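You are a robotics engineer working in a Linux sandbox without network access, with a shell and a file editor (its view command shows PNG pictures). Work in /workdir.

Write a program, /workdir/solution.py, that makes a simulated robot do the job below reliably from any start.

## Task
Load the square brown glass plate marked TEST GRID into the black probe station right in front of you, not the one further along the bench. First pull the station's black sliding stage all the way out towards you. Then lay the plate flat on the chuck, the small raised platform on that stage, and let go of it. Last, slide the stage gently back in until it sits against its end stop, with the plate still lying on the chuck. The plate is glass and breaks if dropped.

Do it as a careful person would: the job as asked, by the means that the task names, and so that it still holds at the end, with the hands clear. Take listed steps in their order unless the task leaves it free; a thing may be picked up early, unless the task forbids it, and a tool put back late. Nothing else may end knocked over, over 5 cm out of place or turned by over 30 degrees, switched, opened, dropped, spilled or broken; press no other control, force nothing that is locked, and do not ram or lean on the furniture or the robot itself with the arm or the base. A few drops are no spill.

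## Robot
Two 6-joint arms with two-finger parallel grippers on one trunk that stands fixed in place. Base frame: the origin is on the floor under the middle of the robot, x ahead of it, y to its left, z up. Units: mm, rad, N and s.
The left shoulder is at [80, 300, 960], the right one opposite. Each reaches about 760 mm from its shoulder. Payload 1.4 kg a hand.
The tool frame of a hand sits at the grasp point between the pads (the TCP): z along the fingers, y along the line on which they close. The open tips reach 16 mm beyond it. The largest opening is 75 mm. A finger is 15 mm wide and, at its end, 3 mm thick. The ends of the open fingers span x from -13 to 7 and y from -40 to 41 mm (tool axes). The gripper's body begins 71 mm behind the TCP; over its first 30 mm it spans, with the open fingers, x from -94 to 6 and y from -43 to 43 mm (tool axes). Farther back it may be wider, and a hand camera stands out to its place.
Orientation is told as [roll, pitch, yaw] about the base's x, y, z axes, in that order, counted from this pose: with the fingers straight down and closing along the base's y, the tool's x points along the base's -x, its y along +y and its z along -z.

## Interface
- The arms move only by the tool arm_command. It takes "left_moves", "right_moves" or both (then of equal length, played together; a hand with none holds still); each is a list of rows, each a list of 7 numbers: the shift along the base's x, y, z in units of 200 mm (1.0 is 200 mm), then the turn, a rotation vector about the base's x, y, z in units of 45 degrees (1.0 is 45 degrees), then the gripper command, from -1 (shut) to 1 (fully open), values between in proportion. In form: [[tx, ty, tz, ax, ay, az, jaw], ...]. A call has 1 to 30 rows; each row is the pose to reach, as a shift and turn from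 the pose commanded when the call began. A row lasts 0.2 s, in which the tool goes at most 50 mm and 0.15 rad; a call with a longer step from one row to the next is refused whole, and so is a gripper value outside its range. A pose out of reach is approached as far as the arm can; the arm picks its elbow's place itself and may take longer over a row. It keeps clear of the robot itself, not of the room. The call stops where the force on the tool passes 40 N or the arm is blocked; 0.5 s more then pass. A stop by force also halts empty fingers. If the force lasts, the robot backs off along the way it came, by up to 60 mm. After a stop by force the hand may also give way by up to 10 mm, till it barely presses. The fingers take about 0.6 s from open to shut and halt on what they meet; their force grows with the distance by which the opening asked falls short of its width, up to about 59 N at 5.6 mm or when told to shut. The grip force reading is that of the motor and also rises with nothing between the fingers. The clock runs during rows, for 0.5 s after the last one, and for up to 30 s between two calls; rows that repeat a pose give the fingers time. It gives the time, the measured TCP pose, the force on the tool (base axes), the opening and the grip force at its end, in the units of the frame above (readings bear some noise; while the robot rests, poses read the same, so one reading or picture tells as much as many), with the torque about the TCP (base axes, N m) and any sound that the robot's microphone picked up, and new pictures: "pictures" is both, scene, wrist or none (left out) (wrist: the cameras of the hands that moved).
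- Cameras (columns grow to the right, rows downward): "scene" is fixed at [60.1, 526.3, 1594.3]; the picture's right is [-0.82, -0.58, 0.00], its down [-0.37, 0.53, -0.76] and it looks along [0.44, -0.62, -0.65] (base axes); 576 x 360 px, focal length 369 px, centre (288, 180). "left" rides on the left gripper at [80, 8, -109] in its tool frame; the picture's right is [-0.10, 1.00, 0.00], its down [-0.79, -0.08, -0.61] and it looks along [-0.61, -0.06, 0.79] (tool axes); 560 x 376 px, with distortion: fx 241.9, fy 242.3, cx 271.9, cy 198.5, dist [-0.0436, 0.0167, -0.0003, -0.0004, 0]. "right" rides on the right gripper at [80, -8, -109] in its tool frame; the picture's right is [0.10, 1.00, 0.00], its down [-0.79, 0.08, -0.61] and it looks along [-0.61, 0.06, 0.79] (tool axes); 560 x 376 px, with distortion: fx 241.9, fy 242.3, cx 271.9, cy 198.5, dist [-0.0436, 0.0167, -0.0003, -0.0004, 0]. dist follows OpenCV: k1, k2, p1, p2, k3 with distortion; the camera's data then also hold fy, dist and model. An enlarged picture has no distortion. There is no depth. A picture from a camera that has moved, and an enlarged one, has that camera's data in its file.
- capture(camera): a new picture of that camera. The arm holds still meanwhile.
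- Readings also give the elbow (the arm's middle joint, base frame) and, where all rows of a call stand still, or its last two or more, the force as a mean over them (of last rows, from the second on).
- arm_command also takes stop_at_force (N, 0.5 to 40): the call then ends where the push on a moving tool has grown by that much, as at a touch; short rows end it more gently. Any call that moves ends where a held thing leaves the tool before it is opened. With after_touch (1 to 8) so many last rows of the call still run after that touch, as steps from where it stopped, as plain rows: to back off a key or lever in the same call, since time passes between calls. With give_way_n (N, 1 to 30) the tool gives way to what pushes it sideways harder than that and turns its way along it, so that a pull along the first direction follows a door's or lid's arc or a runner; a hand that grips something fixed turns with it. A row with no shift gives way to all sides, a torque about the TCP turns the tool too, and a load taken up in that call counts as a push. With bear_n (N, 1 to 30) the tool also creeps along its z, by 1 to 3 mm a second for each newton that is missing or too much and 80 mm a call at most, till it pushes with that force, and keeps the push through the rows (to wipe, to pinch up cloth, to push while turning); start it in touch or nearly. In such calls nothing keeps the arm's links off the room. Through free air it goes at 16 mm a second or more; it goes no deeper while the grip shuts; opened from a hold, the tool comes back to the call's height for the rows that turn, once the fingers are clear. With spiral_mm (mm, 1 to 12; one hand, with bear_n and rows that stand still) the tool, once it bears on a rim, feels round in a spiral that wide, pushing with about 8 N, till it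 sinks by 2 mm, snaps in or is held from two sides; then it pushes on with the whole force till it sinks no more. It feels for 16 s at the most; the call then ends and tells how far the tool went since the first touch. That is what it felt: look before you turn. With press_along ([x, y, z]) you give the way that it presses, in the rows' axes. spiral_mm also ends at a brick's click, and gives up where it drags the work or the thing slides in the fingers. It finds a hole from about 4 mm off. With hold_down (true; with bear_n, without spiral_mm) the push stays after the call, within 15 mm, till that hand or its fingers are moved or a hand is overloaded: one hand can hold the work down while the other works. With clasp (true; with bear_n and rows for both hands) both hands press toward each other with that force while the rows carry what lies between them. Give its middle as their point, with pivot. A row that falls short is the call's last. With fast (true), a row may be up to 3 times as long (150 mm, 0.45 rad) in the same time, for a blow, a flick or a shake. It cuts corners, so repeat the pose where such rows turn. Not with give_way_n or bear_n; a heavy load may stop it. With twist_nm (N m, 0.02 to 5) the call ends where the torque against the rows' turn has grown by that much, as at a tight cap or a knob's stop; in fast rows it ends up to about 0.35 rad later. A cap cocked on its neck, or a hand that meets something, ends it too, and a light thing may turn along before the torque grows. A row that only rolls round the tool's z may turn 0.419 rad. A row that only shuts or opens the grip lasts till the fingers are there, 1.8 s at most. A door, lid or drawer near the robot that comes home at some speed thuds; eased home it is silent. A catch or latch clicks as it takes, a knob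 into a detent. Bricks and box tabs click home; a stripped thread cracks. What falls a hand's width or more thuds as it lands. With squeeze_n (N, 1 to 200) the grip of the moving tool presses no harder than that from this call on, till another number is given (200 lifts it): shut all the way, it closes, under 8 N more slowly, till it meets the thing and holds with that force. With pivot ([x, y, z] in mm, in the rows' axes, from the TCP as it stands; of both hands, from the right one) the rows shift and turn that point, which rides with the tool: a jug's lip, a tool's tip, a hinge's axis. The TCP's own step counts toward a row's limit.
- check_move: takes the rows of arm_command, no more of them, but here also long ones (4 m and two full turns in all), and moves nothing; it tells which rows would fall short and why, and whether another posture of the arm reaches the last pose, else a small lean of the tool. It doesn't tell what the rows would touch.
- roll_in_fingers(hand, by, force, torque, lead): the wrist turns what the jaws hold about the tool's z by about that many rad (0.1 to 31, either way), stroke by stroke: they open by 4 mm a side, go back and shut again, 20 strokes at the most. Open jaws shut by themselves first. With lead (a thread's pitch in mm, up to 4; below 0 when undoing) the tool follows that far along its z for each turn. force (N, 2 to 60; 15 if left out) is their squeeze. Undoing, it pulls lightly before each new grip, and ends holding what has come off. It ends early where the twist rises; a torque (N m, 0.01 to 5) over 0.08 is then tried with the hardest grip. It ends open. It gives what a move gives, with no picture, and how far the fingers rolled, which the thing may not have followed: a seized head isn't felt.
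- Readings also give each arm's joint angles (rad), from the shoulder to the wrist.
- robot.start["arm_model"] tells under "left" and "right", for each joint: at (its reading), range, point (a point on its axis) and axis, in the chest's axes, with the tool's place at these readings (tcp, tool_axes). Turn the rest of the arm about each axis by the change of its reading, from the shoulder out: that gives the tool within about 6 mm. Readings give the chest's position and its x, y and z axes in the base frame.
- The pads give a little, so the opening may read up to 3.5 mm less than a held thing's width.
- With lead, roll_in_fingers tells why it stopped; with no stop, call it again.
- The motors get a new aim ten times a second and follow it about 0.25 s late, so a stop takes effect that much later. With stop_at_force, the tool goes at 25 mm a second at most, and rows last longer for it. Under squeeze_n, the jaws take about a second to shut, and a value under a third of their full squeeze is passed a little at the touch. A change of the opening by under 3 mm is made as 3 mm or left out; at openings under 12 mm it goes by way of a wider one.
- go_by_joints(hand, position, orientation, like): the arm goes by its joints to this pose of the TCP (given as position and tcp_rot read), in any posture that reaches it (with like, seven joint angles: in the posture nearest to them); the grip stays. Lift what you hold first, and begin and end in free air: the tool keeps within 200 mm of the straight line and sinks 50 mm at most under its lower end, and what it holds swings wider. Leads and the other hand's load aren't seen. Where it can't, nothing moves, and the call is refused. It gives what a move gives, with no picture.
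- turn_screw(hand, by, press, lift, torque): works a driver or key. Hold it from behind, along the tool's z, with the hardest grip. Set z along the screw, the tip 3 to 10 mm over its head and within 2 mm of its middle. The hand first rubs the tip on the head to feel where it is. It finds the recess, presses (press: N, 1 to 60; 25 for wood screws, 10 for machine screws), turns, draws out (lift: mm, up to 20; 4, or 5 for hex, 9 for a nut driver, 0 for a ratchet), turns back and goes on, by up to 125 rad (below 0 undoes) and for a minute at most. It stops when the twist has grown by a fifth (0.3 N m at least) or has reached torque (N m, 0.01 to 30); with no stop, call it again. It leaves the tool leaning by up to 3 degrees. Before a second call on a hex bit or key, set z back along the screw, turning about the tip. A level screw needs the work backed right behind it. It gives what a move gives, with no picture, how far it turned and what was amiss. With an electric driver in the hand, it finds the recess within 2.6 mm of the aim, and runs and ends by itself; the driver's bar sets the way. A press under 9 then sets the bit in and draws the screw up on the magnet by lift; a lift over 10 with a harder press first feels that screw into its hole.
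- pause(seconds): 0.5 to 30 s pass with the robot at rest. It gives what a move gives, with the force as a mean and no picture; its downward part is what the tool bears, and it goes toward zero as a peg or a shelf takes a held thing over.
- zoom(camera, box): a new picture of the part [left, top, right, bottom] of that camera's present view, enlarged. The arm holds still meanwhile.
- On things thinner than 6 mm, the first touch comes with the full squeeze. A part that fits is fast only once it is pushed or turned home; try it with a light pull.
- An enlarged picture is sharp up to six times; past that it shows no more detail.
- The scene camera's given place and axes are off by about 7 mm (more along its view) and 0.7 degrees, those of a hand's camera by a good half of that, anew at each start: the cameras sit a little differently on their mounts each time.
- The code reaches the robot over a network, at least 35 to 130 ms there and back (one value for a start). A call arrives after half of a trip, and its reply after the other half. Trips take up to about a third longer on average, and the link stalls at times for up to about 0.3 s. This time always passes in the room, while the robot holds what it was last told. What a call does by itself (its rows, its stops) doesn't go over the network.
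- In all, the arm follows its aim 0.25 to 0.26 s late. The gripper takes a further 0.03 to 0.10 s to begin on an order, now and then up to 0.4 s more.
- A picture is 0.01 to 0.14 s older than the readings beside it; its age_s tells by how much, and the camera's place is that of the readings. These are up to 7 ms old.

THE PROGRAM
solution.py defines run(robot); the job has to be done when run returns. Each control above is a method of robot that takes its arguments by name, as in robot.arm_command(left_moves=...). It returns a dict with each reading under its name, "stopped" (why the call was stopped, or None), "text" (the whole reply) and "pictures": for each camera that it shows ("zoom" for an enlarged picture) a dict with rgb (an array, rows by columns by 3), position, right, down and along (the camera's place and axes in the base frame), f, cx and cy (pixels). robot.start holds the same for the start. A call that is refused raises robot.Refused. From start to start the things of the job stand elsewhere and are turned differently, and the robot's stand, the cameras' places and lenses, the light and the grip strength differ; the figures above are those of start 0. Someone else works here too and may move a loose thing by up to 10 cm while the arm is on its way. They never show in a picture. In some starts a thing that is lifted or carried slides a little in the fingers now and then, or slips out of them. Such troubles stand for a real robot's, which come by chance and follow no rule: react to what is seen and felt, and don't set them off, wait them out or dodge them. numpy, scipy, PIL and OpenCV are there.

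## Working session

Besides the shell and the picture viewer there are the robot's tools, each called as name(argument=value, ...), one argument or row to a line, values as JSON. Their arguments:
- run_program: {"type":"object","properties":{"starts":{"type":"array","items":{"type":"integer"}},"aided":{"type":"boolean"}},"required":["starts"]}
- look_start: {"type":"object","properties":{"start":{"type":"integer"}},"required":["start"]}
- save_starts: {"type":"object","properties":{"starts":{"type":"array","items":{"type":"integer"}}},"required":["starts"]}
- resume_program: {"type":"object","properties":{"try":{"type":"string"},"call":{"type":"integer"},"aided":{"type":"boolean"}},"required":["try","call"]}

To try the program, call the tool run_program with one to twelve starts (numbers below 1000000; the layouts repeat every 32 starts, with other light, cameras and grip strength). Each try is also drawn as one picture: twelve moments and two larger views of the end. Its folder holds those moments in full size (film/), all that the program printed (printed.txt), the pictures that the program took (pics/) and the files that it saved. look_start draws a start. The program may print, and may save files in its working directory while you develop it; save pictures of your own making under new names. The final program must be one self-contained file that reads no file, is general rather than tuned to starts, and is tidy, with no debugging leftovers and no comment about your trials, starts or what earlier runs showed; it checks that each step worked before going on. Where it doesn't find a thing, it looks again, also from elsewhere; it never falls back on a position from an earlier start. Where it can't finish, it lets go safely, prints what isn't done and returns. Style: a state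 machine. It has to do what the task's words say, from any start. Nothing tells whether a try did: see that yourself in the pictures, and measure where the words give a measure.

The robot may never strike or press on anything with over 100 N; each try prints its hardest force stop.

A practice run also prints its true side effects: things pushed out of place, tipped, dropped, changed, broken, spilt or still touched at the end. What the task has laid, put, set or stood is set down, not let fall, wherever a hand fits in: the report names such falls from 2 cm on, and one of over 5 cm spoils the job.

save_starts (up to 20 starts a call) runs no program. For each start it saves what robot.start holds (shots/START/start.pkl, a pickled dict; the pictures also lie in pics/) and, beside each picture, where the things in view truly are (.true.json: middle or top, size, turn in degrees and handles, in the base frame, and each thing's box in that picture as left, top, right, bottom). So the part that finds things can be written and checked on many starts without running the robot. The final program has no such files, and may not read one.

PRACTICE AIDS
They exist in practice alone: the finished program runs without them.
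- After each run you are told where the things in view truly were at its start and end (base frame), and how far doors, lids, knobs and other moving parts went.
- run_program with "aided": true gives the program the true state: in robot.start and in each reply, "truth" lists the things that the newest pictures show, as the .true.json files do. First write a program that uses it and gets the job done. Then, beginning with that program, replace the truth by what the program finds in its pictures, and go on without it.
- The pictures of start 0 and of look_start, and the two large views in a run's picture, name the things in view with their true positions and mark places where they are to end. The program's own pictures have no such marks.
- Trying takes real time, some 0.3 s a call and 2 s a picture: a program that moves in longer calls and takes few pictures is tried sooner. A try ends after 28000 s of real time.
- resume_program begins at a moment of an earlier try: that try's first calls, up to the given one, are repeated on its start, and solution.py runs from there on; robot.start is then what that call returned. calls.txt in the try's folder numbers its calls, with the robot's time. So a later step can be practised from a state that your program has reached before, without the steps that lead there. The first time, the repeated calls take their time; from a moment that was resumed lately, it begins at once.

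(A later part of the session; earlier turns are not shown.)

```bash
cd /workdir && cat src/c_robot.py
```

```text
# --------------------------------------------------------- cameras and arms

class Camera:
    """A camera whose given pose is off by a shift and a turn: errors[:6]."""

    def __init__(self, robot, name, spread):
        self.robot, self.name = robot, name
        self.spread, self.errors = np.array(spread), np.zeros(len(spread))
        self.lens = robot.start['pictures'][name]

    def joints(self):
        return None

    def camera_pose(self, view, errors):
        return view.given @ pose(errors[:3], turn(errors[3:6]))

    def current(self):
        """The camera as it stands, for aiming; it takes no new picture."""
        return View(self.lens, self)

    def capture(self):
        return View(self.robot.capture(camera=self.name)['pictures'][self.name], self)

    def zoom(self, points, margin):
        """An enlarged picture of these points, or None where they are out of view."""
        view = self.current()
        pixels = view.project(points)
        depth = np.linalg.norm(np.mean(points, axis=0) - view.pose[:3, 3])
        pad = margin * view.focal[0] / depth
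        size = view.gray.shape[::-1]
        low, high = np.clip(pixels.min(0) - pad, 0, size), np.clip(pixels.max(0) + pad, 0, size)
        if (high - low).min() < 12:
            return None
        box = [int(v) for v in np.r_[low, high]]
        return View(self.robot.zoom(camera=self.name, box=box)['pictures']['zoom'], self)


class Arm(Camera):
    """An arm and the camera on it. Poses passed in and out are true ones: the
    offsets of the joints' readings (errors[6:]) are allowed for in here."""

    def __init__(self, robot, name, readings):
        super().__init__(robot, name, ARM_SPREAD)
        self.readings = readings
        model = robot.start['arm_model'][name]
        chest = pose(robot.start['chest position'], np.array(robot.start['chest axes']).T)
        self.real = [k for k, axis in enumerate(model['axis']) if any(axis)]
        self.zero = np.array(model['at'])[self.real]
        self.limits = np.array(model['range'])[self.real]
        self.pivots = carry(chest, model['point'])[self.real]
        axes = np.array(model['axis'])[self.real] @ chest[:3, :3].T
        self.axes = axes / np.linalg.norm(axes, axis=1, keepdims=True)
        tool_axes = Rotation.from_matrix(np.array(model['tool_axes']).T).as_matrix()
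        self.tool = chest @ pose(model['tcp'], tool_axes)
        self.aim = self.read_pose()
        self.mount = np.linalg.inv(self.aim) @ View(self.lens, self).given
        self.opening = FULL_OPENING

    def reading(self, what):
        return np.array(self.readings[self.name + '_' + what])

    def joints(self):
        return self.reading('joint angles')[self.real]

    def read_pose(self):
        lean = Rotation.from_euler('xyz', self.reading('tcp_rot')).as_matrix()
        return pose(self.reading('position'), lean @ np.diag([-1.0, 1, -1]))

    def chain(self, joints):
        """The tool's pose at these joint angles, and the joints' pivots and axes."""
        T, pivots, axes = np.eye(4), [], []
        for pivot, axis, angle in zip(self.pivots, self.axes, joints - self.zero):
            pivots.append(carry(T, pivot))
            axes.append(T[:3, :3] @ axis)
            R = turn(axis * angle)
            T = T @ pose(pivot - R @ pivot, R)
        return T @ self.tool, np.array(pivots), np.array(axes)

    def correction(self, joints, errors):
        return self.chain(joints + errors[6:])[0] @ np.linalg.inv(self.chain(joints)[0])

    def camera_pose(self, view, errors):
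        return self.correction(view.joints, errors) @ super().camera_pose(view, errors)

    def current(self):
        view = super().current()
        view.given = self.read_pose() @ self.mount
        return view

    @property
    def pose(self):
        return self.correction(self.joints(), self.errors) @ self.read_pose()

    def solve(self, target, joints):
        """True joint angles for the target, sought from the given ones, or None."""
        for _ in range(40):
            T, pivots, axes = self.chain(joints)
            miss = difference(target, T) * [1, 1, 1, 200, 200, 200]
            if np.linalg.norm(miss) < 0.02:
                return joints
            J = np.vstack([np.cross(axes, T[:3, 3] - pivots).T, 200 * axes.T])
            step = np.linalg.solve(J.T @ J + 4 * np.eye(6), J.T @ miss)
            joints = joints + step / max(1, abs(step).max() / 0.3)
            joints = np.clip(joints, *(self.limits + self.errors[6:, None]).T)
        return None

    def room(self, joints):
        """How far the nearest joint is from its end."""
        if joints is None:
            return -1.0
        read = joints - self.errors[6:]
        return min((read - self.limits[:, 0]).min(), (self.limits[:, 1] - read).min())

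    def room_at(self, target):
        joints = self.solve(target, self.zero)
        return self.room(self.solve(target, self.joints()) if joints is None else joints)

    def reaches(self, *targets):
        return all(self.room_at(target) > 0.05 for target in targets)

    def aimed_joints(self):
        joints = self.solve(self.aim, self.joints())
        return (self.joints() if joints is None else joints) + self.errors[6:]

    def plan(self, targets, speed=180.0, spin=0.55):
        """Aims, one a row, along straight lines through the targets; None if out of reach."""
        joints = self.aimed_joints()
        here, aims = self.chain(joints)[0], []
        for target in targets:
            way = difference(target, here)
            seconds = max(np.linalg.norm(way[:3]) / speed, np.linalg.norm(way[3:]) / spin)
            rows = max(1, int(np.ceil(seconds / ROW_TIME)))
            for row in range(1, rows + 1):
                joints = self.solve(stepped(here, way * row / rows), joints)
                if joints is None:
                    return None
                aims.append(self.chain(joints - self.errors[6:])[0])
            here = target
        return aims

    def play(self, aims):
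        """Sends the aims as rows; raises Trouble where the robot stops early."""
        jaw = 2 * self.opening / FULL_OPENING - 1
        for first in range(0, len(aims), 30):
            batch = aims[first:first + 30]
            rows = [[float(v) for v in difference(aim, self.aim) / ROW_UNITS] + [jaw] for aim in batch]
            reply = self.robot.arm_command(**{self.name + '_moves': rows})
            self.readings.update(reply)
            stop = reply['stopped'] or next((key for key in reply if 'out of reach' in key), None)
            self.aim = self.read_pose() if stop else batch[-1]
            if stop:
                raise Trouble('the %s hand was stopped: %s' % (self.name, stop))

    def move(self, *targets, speed=180.0, spin=0.55):
        aims = self.plan(targets, speed, spin)
        if aims is None:
            raise Trouble('the %s hand cannot reach its next pose' % self.name)
        self.play(aims)

    def follow(self, *targets, speed=60.0, spin=0.4):
        """Like move, but the aim keeps its present lead on the tool, and so its push."""
        lead = difference(self.chain(self.aimed_joints())[0], self.pose)
        self.move(*[stepped(target, lead) for target in targets], speed=speed, spin=spin)

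    def nudge(self, shift, speed=60.0):
        self.follow(shifted(self.pose, shift), speed=speed)

    def settle(self, target, within=1.5, lean=0.008):
        """Works against the joints' friction till the tool is at the target."""
        for _ in range(6):
            miss = difference(target, self.pose)
            if np.linalg.norm(miss[:3]) < within and np.linalg.norm(miss[3:]) < lean:
                break
            self.follow(target)

    def creep(self, way, step, free, most):
        """Steps along the way till the tool follows no more; tells whether it met something.
        A stall within the first `free` mm is put down to the joints' friction."""
        start, gone = self.pose[:3, 3], [0.0]
        while gone[-1] < most and len(gone) * step < most + 30:
            self.nudge(way * step, speed=10.0)
            gone.append((self.pose[:3, 3] - start) @ way)
            if len(gone) > 2 and gone[-1] > free and gone[-1] - gone[-3] < 0.5 * step:
                return True
        return False

    def relax(self, lead=0.0):
        """Aims at the place where the tool is, so that it no longer pushes."""
        self.move(shifted(self.pose, 2 * UP + lead), speed=30.0)

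    def grip(self, opening):
        self.opening = opening
        self.play([self.aim] * 3)

    def looking_at(self, point, position, roll):
        """The pose at this position that shows the point clear of the fingers (roll in degrees)."""
        sight = turn([0, -np.radians(14), 0])[:, 2]

        def miss(angles):
            axes = hand_axes(*angles, roll)
            way = point - position - axes @ self.mount[:3, 3]
            return axes @ sight - way / np.linalg.norm(way)

        return pose(position, hand_axes(*least_squares(miss, [0.0, 30.0]).x, roll))

    def go_look(self, point, viewpoint):
        """Moves to the viewpoint, facing the point, unless that is out of reach."""
        position, roll, above = viewpoint
        target = self.looking_at(point + above * UP, np.array(position, float), roll)
        if self.plan([target]) is None:
            return False
        self.move(target)
        return True


class Calibration:
    """Errors of the arms and cameras, from sightings of the plate lying level on the bench."""

    def __init__(self, cameras):
        self.cameras = cameras
        self.sightings = []
        self.places = []

    def fit(self, places):
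        """Least squares, with sighting k showing the plate at its place number places[k]."""
        def unpack(scaled):
            parts = np.split(scaled, np.cumsum([len(camera.spread) for camera in self.cameras]))
            return {camera: part * camera.spread for camera, part in zip(self.cameras, parts)}

        def misfit(scaled):
            errors = unpack(scaled)
            plates = [view.source.camera_pose(view, errors[view.source]) @ seen for view, seen in self.sightings]
            height = np.mean([plate[2, 3] for plate in plates])
            rows = []
            for place in sorted(set(places)):
                group = [plate for plate, k in zip(plates, places) if k == place]
                middle = np.mean([plate[:3, 3] for plate in group], axis=0)
                mean = level_pose([*middle[:2], height], yaw_of(sum(plate[:3, 0] for plate in group)))
                rows += [difference(plate, mean) / SIGHTING_NOISE for plate in group]
            return np.r_[np.ravel(rows), scaled]

        start = np.concatenate([camera.errors / camera.spread for camera in self.cameras])
        fit = least_squares(misfit, start, method='lm', xtol=1e-3, ftol=1e-3)
        return dict(cost=2 * fit.cost, errors=unpack(fit.x), places=places)

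    def add(self, view, in_camera):
        """Takes in a sighting. Where it fits badly, tries whether the plate was moved
        between two sightings or whether one of them is an odd one out."""
        self.sightings.append((view, in_camera))
        places = self.places + (self.places[-1:] or [0])
        best, count, new = self.fit(places), len(places), max(places) + 1
        if best['cost'] > 10 * count:
            moved = [places[:k] + [p + new for p in places[k:]] for k in range(1, count)]
            odd = [places[:k] + [new] + places[k + 1:] for k in range(1, count - 1)]
            other = min(map(self.fit, moved + odd), key=lambda fit: fit['cost'], default=best)
            best = other if other['cost'] < best['cost'] - 45 else best
        for camera in self.cameras:
            camera.errors = best['errors'][camera]
        self.places = best['places']

    def count(self, arm):
        return sum(view.source is arm for view, _ in self.sightings)
```

```bash
cd /workdir && cat src/d_job.py
```

```text
# ----------------------------------------------------------------- the job

class Job:
    """A state machine: each state is a method that returns the next one."""

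    def __init__(self, robot):
        readings = dict(robot.start)
        self.troubles = (Trouble, robot.Refused)
        self.left, self.right = Arm(robot, 'left', readings), Arm(robot, 'right', readings)
        self.scene = Camera(robot, 'scene', SCENE_SPREAD)
        self.calibration = Calibration([self.left, self.right, self.scene])
        self.station = self.chuck = self.edge = self.plate = None
        self.held = None        # the plate's pose in the left hand
        self.laid = None        # the plate's pose on the chuck
        self.out = 0.0          # how far the stage is out
        self.at_stop = False    # whether its last slide ended on an end stop
        self.steps_done = 0

    # Looking.

    def sight_plate(self, camera, near, yaw=None):
        """An enlarged picture of the place and the plate's pose in that camera, or None."""
        sizes = ((PLATE_REACH, 30), (70, 8)) if yaw is None else ((50, 10), (PLATE_REACH, 30))
        for radius, margin in sizes:
            view = camera.zoom(circle(near, radius), margin)
            seen = plate_in_camera(view, near, yaw) if view else None
            if seen is not None:
                return view, seen
        return None

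    def measure_plate(self, camera, expected):
        sighting = self.sight_plate(camera, expected[:3, 3], yaw_of(expected[:3, 0]))
        return sighting[0].pose @ sighting[1] if sighting else None

    def measure_chuck(self, camera, expected):
        view = camera.zoom(circle(expected[:3, 3], CHUCK_RADIUS), 20)
        return chuck_pose(view, expected[:3, 3]) if view else None

    def measure_from(self, arm, viewpoints, measure, expected):
        """Tries the viewpoints in turn till the measure gives a pose; else None."""
        for viewpoint in viewpoints:
            found = measure(arm, expected) if arm.go_look(expected[:3, 3], viewpoint) else None
            if found is not None:
                return found
        return None

    def spot_plate(self, camera):
        """Looks for the plate on the bench, first where it last lay; gives the sighting or None."""
        def places():
            if self.plate is not None:
                yield self.plate[:3, 3]
            yield from plate_candidates(camera.capture(), *BENCH_AREA)

        for near in places():
            sighting = self.sight_plate(camera, near)
            if sighting:
                self.plate = levelled(sighting[0].pose @ sighting[1])
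                return sighting
        return None

    def spot_plate_from(self, arm, viewpoint):
        place = BENCH_AREA[0] if self.plate is None else self.plate[:3, 3]
        return self.spot_plate(arm) if arm.go_look(place, viewpoint) else None

    def learn_from(self, sighting):
        if sighting:
            self.calibration.add(*sighting)
            self.plate = levelled(sighting[0].pose @ sighting[1])

    def measure_stage(self, measure, rider):
        """Finds how far the stage is out from a thing that rides on it, given in the
        chuck's frame; gives that thing's pose."""
        for out in sorted(np.linspace(0, STAGE_TRAVEL, 5), key=lambda out: abs(out - self.out)):
            found = self.measure_from(self.left, LEFT_ON_CHUCK, measure, self.station @ pose([-out, 0, 0]) @ rider)
            if found is not None:
                self.out = rider[0, 3] - relative(self.station, found[:3, 3])[0]
                return found
        raise Trouble('it is not to be seen where the stage stands')

    def adopt(self, plate):
        """Takes over a measure of the plate from a new posture. A small difference is the arm's
        error, which holds for the bench's edge too; a large one means that the plate was moved."""
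        if plate is None or apart(plate, self.plate) > 18:
            raise Trouble('the plate is no longer where it was')
        self.edge = shifted(self.edge, difference(plate, self.plate)[:3])
        self.plate = levelled(plate)

    def check_unmoved(self, plate, within):
        now = self.measure_plate(self.right, plate)
        if now is None or apart(now, plate) > within:
            raise Trouble('the plate is no longer where it was')

    def measure_hold(self):
        """Sees how the plate sits in the left hand."""
        expected = self.left.pose @ self.held
        plate = self.measure_plate(self.right, expected)
        if plate is None:
            plate = self.measure_from(self.right, RIGHT_ON_CHUCK, self.measure_plate, expected)
        if plate is not None:
            self.held = np.linalg.inv(self.left.pose) @ plate
        self.check_hold()

    def holds_plate(self):
        return self.held is not None and self.left.reading('finger_gap') > 0.5

    def check_hold(self):
        if not self.holds_plate():
            raise Trouble('the plate is not in the hand')

    # Moving about.

    def park(self, arm):
        position, angles = PARKED[arm.name]
        arm.move(pose(position, hand_axes(*angles)))

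    def withdraw(self, arm):
        """Opens an empty hand, draws it back along its fingers and parks it."""
        arm.relax()
        arm.grip(max(arm.opening, RELEASE_OPENING))
        for _ in range(4):
            if arm.pose[0, 3] > FREE_BEFORE - 60 and arm.reaches(backed(arm.pose, 55)):
                arm.nudge(-50 * arm.pose[:3, 2])
        self.park(arm)

    # The stage.

    def handle_grip(self):
        """The left hand's pose on the handle: as steep as its reach allows, to clear the switch boxes."""
        for slope in np.radians(np.arange(32, 17, -1)):
            axes = turn([0, slope, 0]) @ hand_axes(-12, 0, 90)
            grip = backed(self.station @ pose(HANDLE, axes), 4)
            if self.left.reaches(backed(grip, -7)):
                return shifted(grip, -self.out * self.station[:3, 0])
        raise Trouble('the handle is out of reach')

    def before_handle(self, grip):
        """The pose on the line of approach that lies clear of the station."""
        depth = relative(self.station, grip[:3, 3])[0]
        return backed(grip, np.clip(depth + 340, 45, 170))

    def slide_stage(self, direction):
        """Takes the handle and slides the stage out (-1) or in (1), creeping onto the end stop."""
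        left, grip, way = self.left, self.handle_grip(), direction * self.station[:3, 0]
        remaining = self.out if direction > 0 else STAGE_TRAVEL - self.out
        left.opening, self.at_stop = 45.0, False
        left.move(self.before_handle(grip))
        left.move(backed(grip, 45), speed=110)
        left.settle(backed(grip, 45), within=2.5, lean=0.015)
        for gap, step in ((20, 25), (0, 20)):
            left.nudge(step * grip[:3, 2])
            left.settle(backed(grip, gap), within=2.2, lean=0.015)
        left.grip(0.0)
        if not 5 < left.reading('finger_gap') < 16:
            raise Trouble('the fingers missed the handle')
        start = left.pose[:3, 3]
        left.nudge(way * max(remaining - 12, 0), speed=45)
        ahead = remaining - (left.pose[:3, 3] - start) @ way
        self.at_stop = left.creep(way, 3.5, ahead - 6, ahead + 12)
        self.out -= (left.pose[:3, 3] - start) @ self.station[:3, 0]
        left.relax(lead=4 * way)
        left.grip(45.0)
        left.nudge(30 * (0.2 * UP - grip[:3, 2]))
        left.move(self.before_handle(pose(left.pose[:3, 3], grip[:3, :3])), speed=110)
        if not self.at_stop:
            raise Trouble('the stage met no end stop')

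    # Sliding the plate to the bench's edge.

    def corner_grip(self):
        """The left hand's pose on the plate's near corner."""
        yaw = diagonal_near(self.plate, yaw_of(self.edge[:3, 0]) + OFFER_HEADING)
        place = self.plate[:3, 3] - (PLATE_REACH - GRIP_DEPTH + TIP_LENGTH) * heading(yaw)
        return pose(place, hand_axes(np.degrees(yaw), 0, 90))

    def on_offer(self):
        """Whether the plate can be taken as it lies: fingers off the bench, plate clear of the station."""
        grip = self.corner_grip()
        return (relative(self.edge, carry(grip, FINGERTIP))[0] < -10
                and clearance(relative(self.station, plate_corners(self.plate)), [STATION_BASE]) > 15
                and min(self.left.room_at(backed(grip, by)) for by in (-5, 90)) > 0.15)

    def offer_misses(self):
        """The shift and the turn that would lay the plate's corner over the edge."""
        middle, yaw = self.plate[:3, 3], yaw_of(self.edge[:3, 0]) + OFFER_HEADING
        goal = carry(self.edge, [OFFER_DEPTH, np.clip(middle[1], *OFFER_SPAN) - self.edge[1, 3], 0])
        return flat((goal - middle)[:2]), yaw - diagonal_near(self.plate, yaw)

    def stroke(self, hand, opening):
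        """Poses that lead the plate to the edge with the fingertips on top, as far as that is safe.
        The plate turns only while it slides, so a short way with much turning takes a swerve."""
        shift, spin = self.offer_misses()
        spin = spin if opening and abs(spin) > TURN_LEEWAY else 0.0
        swerve = np.sqrt(max((SLIDE_PER_TURN * spin) ** 2 - shift @ shift, 0)) / 2 * -self.edge[:3, 1]
        middle, outline, poses = self.plate[:3, 3], hand_outline(opening), []
        tips = FINGERTIP + np.outer([1, -1], [0, opening / 2, 0])
        if abs(relative(self.plate, carry(hand, tips))).max() > PLATE_SIDE / 2 - 5:
            return poses
        for part in np.linspace(0, 1, STROKE_POSES):
            place = middle + part * shift + (1 - abs(2 * part - 1)) * swerve
            T = level_pose(place, part * spin) @ pose(-middle) @ hand
            if not (relative(self.edge, carry(T, tips))[:, 0].min() > 14
                    and clearance(relative(self.station, carry(T, outline)), STATION_PARTS) > 12
                    and self.right.reaches(backed(T, -14))):
                break
            poses.append(T)
        return poses

    def pressing_pose(self):
        """Where to set the fingertips down, and how far apart, for a long stroke."""
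        ahead, spin = yaw_of(self.edge[:3, 0]), self.offer_misses()[1]
        best = (0, None, None)
        for opening, dips, roll in PRESS_STYLES:
            for aside, beyond, dip, swing in product((0, -20, -45), (6, -12, -30, -48, -66), dips, (0, 20, -20)):
                yaw = ahead - 0.6 * spin + np.radians(swing)
                axes = hand_axes(np.degrees(yaw), dip, roll)
                touch = pose(carry(level_pose(self.plate[:3, 3], yaw), [beyond, aside, 0]) - axes @ FINGERTIP, axes)
                length = len(self.stroke(touch, opening))
                if length > best[0] and self.right.reaches(raised(touch, 20), raised(touch, 50)):
                    best = (length, touch, opening)
                if best[0] == STROKE_POSES:
                    break
            if best[0] > 3:
                break
        if best[0] < 2:
            raise Trouble('the fingertips cannot get onto the plate')
        return best[1:]

    def drag_plate(self):
        """With the fingertips pressed on the plate, strokes and looks in turn."""
        right = self.right
        for _ in range(5):
            poses = self.stroke(right.pose, right.opening)
            if len(poses) < 2:
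                return
            right.follow(*poses[1:], speed=50, spin=0.3)
            self.plate = shifted(self.plate, 0.85 * flat(difference(right.pose, poses[0])[:2]))
            now = self.measure_plate(right, self.plate)
            if now is None:
                return
            self.plate = levelled(now)
            if np.linalg.norm(self.offer_misses()[0]) < 6 and self.on_offer():
                return

    # Carrying the plate.

    def holding_pose(self, place, above):
        """The left hand's pose that holds the plate this far above a place."""
        return shifted(place, above * UP) @ np.linalg.inv(self.held)

    def place_on_chuck(self):
        """The plate's pose on the chuck that has the hand at its placing heading."""
        yaw = yaw_of(self.station[:3, 0]) + PLACING_HEADING - yaw_of(np.linalg.inv(self.held)[:3, 2])
        return level_pose(self.chuck[:3, 3] + PLATE_THICK * UP, yaw)

    def carry_before(self, place, above):
        """Lifts the plate and takes it along a lane in front of the bench till it faces the place."""
        def in_lane(T):
            return shifted(T, -(relative(self.edge, T[:3, 3])[0] + LANE) * self.edge[:3, 0])

        left = self.left
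        left.settle(shifted(left.pose, 20 * UP), within=6, lean=0.03)
        start, end = in_lane(left.pose), in_lane(self.holding_pose(place, above))
        low, high = sorted((start, end), key=lambda T: T[2, 3])
        left.move(start, pose([*low[:2, 3], high[2, 3]], high[:3, :3]), end, speed=120, spin=0.3)

    def set_down(self, place):
        """Lowers the plate from just above the place till it rests, and lets go."""
        left = self.left
        gap = (left.pose @ self.held)[2, 3] - place[2, 3]
        if not left.creep(-UP, 2.0, gap - 4, gap + 8):
            raise Trouble('the plate does not come to rest')
        left.grip(12.0)
        self.held = None
        left.grip(RELEASE_OPENING)
        left.move(backed(left.pose, 45), speed=40)
        left.move(backed(left.pose, 70))

    # States.

    def raise_hands(self):
        self.left.move(pose([330, 280, 1000], hand_axes(0, 70, 0)))
        self.right.move(pose([340, -300, 990], hand_axes(0, 80, 0)))
        return self.calibrate

    def calibrate(self):
        """The right camera looks both before and after the left one, in case the plate is moved meanwhile."""
        left, right = self.left, self.right
        for arm, viewpoints in ((right, RIGHT_ON_BENCH[:3]), (left, LEFT_ON_BENCH), (right, RIGHT_ON_BENCH[3:])):
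            for viewpoint in viewpoints:
                self.learn_from(self.spot_plate_from(arm, viewpoint))
            self.park(arm)
            if not self.calibration.count(self.scene):
                self.learn_from(self.spot_plate(self.scene) if self.plate is None
                                else self.sight_plate(self.scene, self.plate[:3, 3]))
        if min(self.calibration.count(left), self.calibration.count(right)) < 3:
            raise Trouble('the hand cameras saw too little of the plate')
        return self.find_station

    def find_station(self):
        middle = np.r_[STATION_AREA[0], self.plate[2, 3] - PLATE_THICK + CHUCK_HEIGHT]
        for viewpoint in LEFT_ON_CHUCK:
            if self.left.go_look(middle, viewpoint):
                for near in chuck_candidates(self.left.capture(), middle, STATION_AREA[1]):
                    chuck = self.measure_chuck(self.left, pose(near))
                    if chuck is not None and abs(chuck[2, 3] - middle[2]) < 15:
                        self.station = chuck
                        return self.pull_stage
        raise Trouble('the chuck is not to be seen')

    def pull_stage(self):
        self.slide_stage(-1)
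        return self.check_pulled

    def check_pulled(self):
        self.chuck = self.measure_stage(self.measure_chuck, np.eye(4))
        if self.out < STAGE_TRAVEL - 10 or not self.at_stop:
            return self.pull_stage
        self.out, self.steps_done = STAGE_TRAVEL, 1
        self.park(self.left)
        return self.find_edge

    def find_edge(self):
        for viewpoint in RIGHT_ON_BENCH:
            if self.spot_plate_from(self.right, viewpoint):
                self.edge = bench_edge(self.right.capture(), self.plate[:3, 3] - PLATE_THICK * UP)
                if self.edge is not None:
                    return self.take_plate if self.on_offer() else self.slide_plate
        self.park(self.right)
        self.spot_plate(self.scene)
        raise Trouble('the plate and the edge of the bench are not to be seen')

    def slide_plate(self):
        right = self.right
        touch, right.opening = self.pressing_pose()
        right.move(raised(touch, 50), raised(touch, 22))
        right.settle(raised(touch, 20), within=5)
        self.adopt(self.measure_plate(right, self.plate))
        right.move(shifted(touch, -PRESS_DEPTH * UP), speed=30)
        self.adopt(self.measure_plate(right, self.plate))
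        self.drag_plate()
        right.relax()
        right.follow(raised(right.pose, 45))
        right.opening = FULL_OPENING
        return self.find_edge

    def take_plate(self):
        """The left camera sets the grip; the right one watches the plate till the fingers have shut."""
        left, right = self.left, self.right
        watched = self.measure_from(right, RIGHT_ON_GRIP, self.measure_plate, self.plate)
        if watched is None:
            raise Trouble('the right camera gets no view of the plate')
        self.adopt(self.measure_from(left, LEFT_ON_BENCH[::-1], self.measure_plate, self.plate))
        grip = self.corner_grip()
        left.opening = 44.0
        left.move(shifted(backed(grip, 60), 50 * UP), backed(grip, 50))
        left.settle(backed(grip, 45), within=3, lean=0.01)
        self.check_unmoved(watched, 3)
        left.nudge(42 * grip[:3, 2])
        left.settle(shifted(grip, UP))
        left.grip(0.0)
        self.check_unmoved(watched, 6)
        self.held = np.linalg.inv(left.pose) @ self.plate
        self.check_hold()
        self.laid = np.linalg.inv(self.chuck) @ self.place_on_chuck()
        self.park(right)
        return self.carry_plate

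    def carry_plate(self):
        self.carry_before(self.place_on_chuck(), HOVER)
        chuck = self.measure_from(self.right, RIGHT_ON_CHUCK, self.measure_chuck, self.chuck)
        self.chuck = self.chuck if chuck is None else chuck
        self.check_hold()
        self.left.move(self.holding_pose(self.place_on_chuck(), HOVER), speed=100, spin=0.3)
        return self.lay_plate

    def lay_plate(self):
        self.measure_hold()
        for above in (40, 16, 7):
            self.left.settle(self.holding_pose(self.place_on_chuck(), above), within=above / 5)
            self.measure_hold()
        self.set_down(self.place_on_chuck())
        return self.check_laid

    def check_laid(self):
        expected = self.chuck @ self.laid
        plate = self.measure_from(self.right, RIGHT_ON_CHUCK, self.measure_plate, expected)
        self.park(self.right)
        if plate is None:
            plate = self.measure_from(self.left, LEFT_ON_CHUCK, self.measure_plate, expected)
        if plate is None:
            self.park(self.left)
            return self.find_edge
        self.laid = np.linalg.inv(self.chuck) @ plate
        if not lies_on_chuck(plate, self.chuck):
            raise Trouble('the plate does not lie flat on the chuck')
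        self.steps_done = 2
        return self.push_stage

    def push_stage(self):
        self.slide_stage(1)
        return self.check_home

    def check_home(self):
        plate = self.measure_stage(self.measure_plate, self.laid)
        if self.out > 10 or not self.at_stop:
            return self.push_stage
        if not lies_on_chuck(plate, self.station):
            raise Trouble('the plate no longer lies flat on the chuck')
        self.steps_done = 3
        self.park(self.left)
        return None

    # Running.

    def recover(self, state):
        """Gets clear after a state has failed, and tells where to go on."""
        if self.holds_plate():
            return self.carry_plate
        self.held = None
        self.withdraw(self.right)
        self.withdraw(self.left)
        return {self.pull_stage: self.check_pulled, self.push_stage: self.check_home,
                self.slide_plate: self.find_edge, self.take_plate: self.find_edge,
                self.carry_plate: self.check_laid, self.lay_plate: self.check_laid}.get(state, state)

    def give_up(self):
        """Lays a held plate back on the bench and takes the hands away."""
        if self.holds_plate():
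            self.park(self.right)
            self.carry_before(self.plate, 35)
            self.left.move(self.holding_pose(self.plate, 35), speed=100, spin=0.3)
            self.left.settle(self.holding_pose(self.plate, 7))
            self.set_down(self.plate)
        self.withdraw(self.right)
        self.withdraw(self.left)

    def run(self):
        state, failed, visits, failures = self.raise_hands, False, Counter(), Counter()
        while state and visits[state] < MOST_VISITS and failures[state] < MOST_FAILURES:
            visits[state] += 1
            try:
                state, failed = self.recover(state) if failed else state(), False
            except self.troubles as trouble:
                print('%s: %s' % (state.__name__, trouble))
                failures[state] += 1
                failed = True
        if state:
            try:
                self.give_up()
            except self.troubles as trouble:
                print('while letting go: %s' % trouble)
        undone = STEPS[self.steps_done:]
        print('Not done: ' + '; '.join(undone) if undone else 'Done.')


def run(robot):
    Job(robot).run()
```

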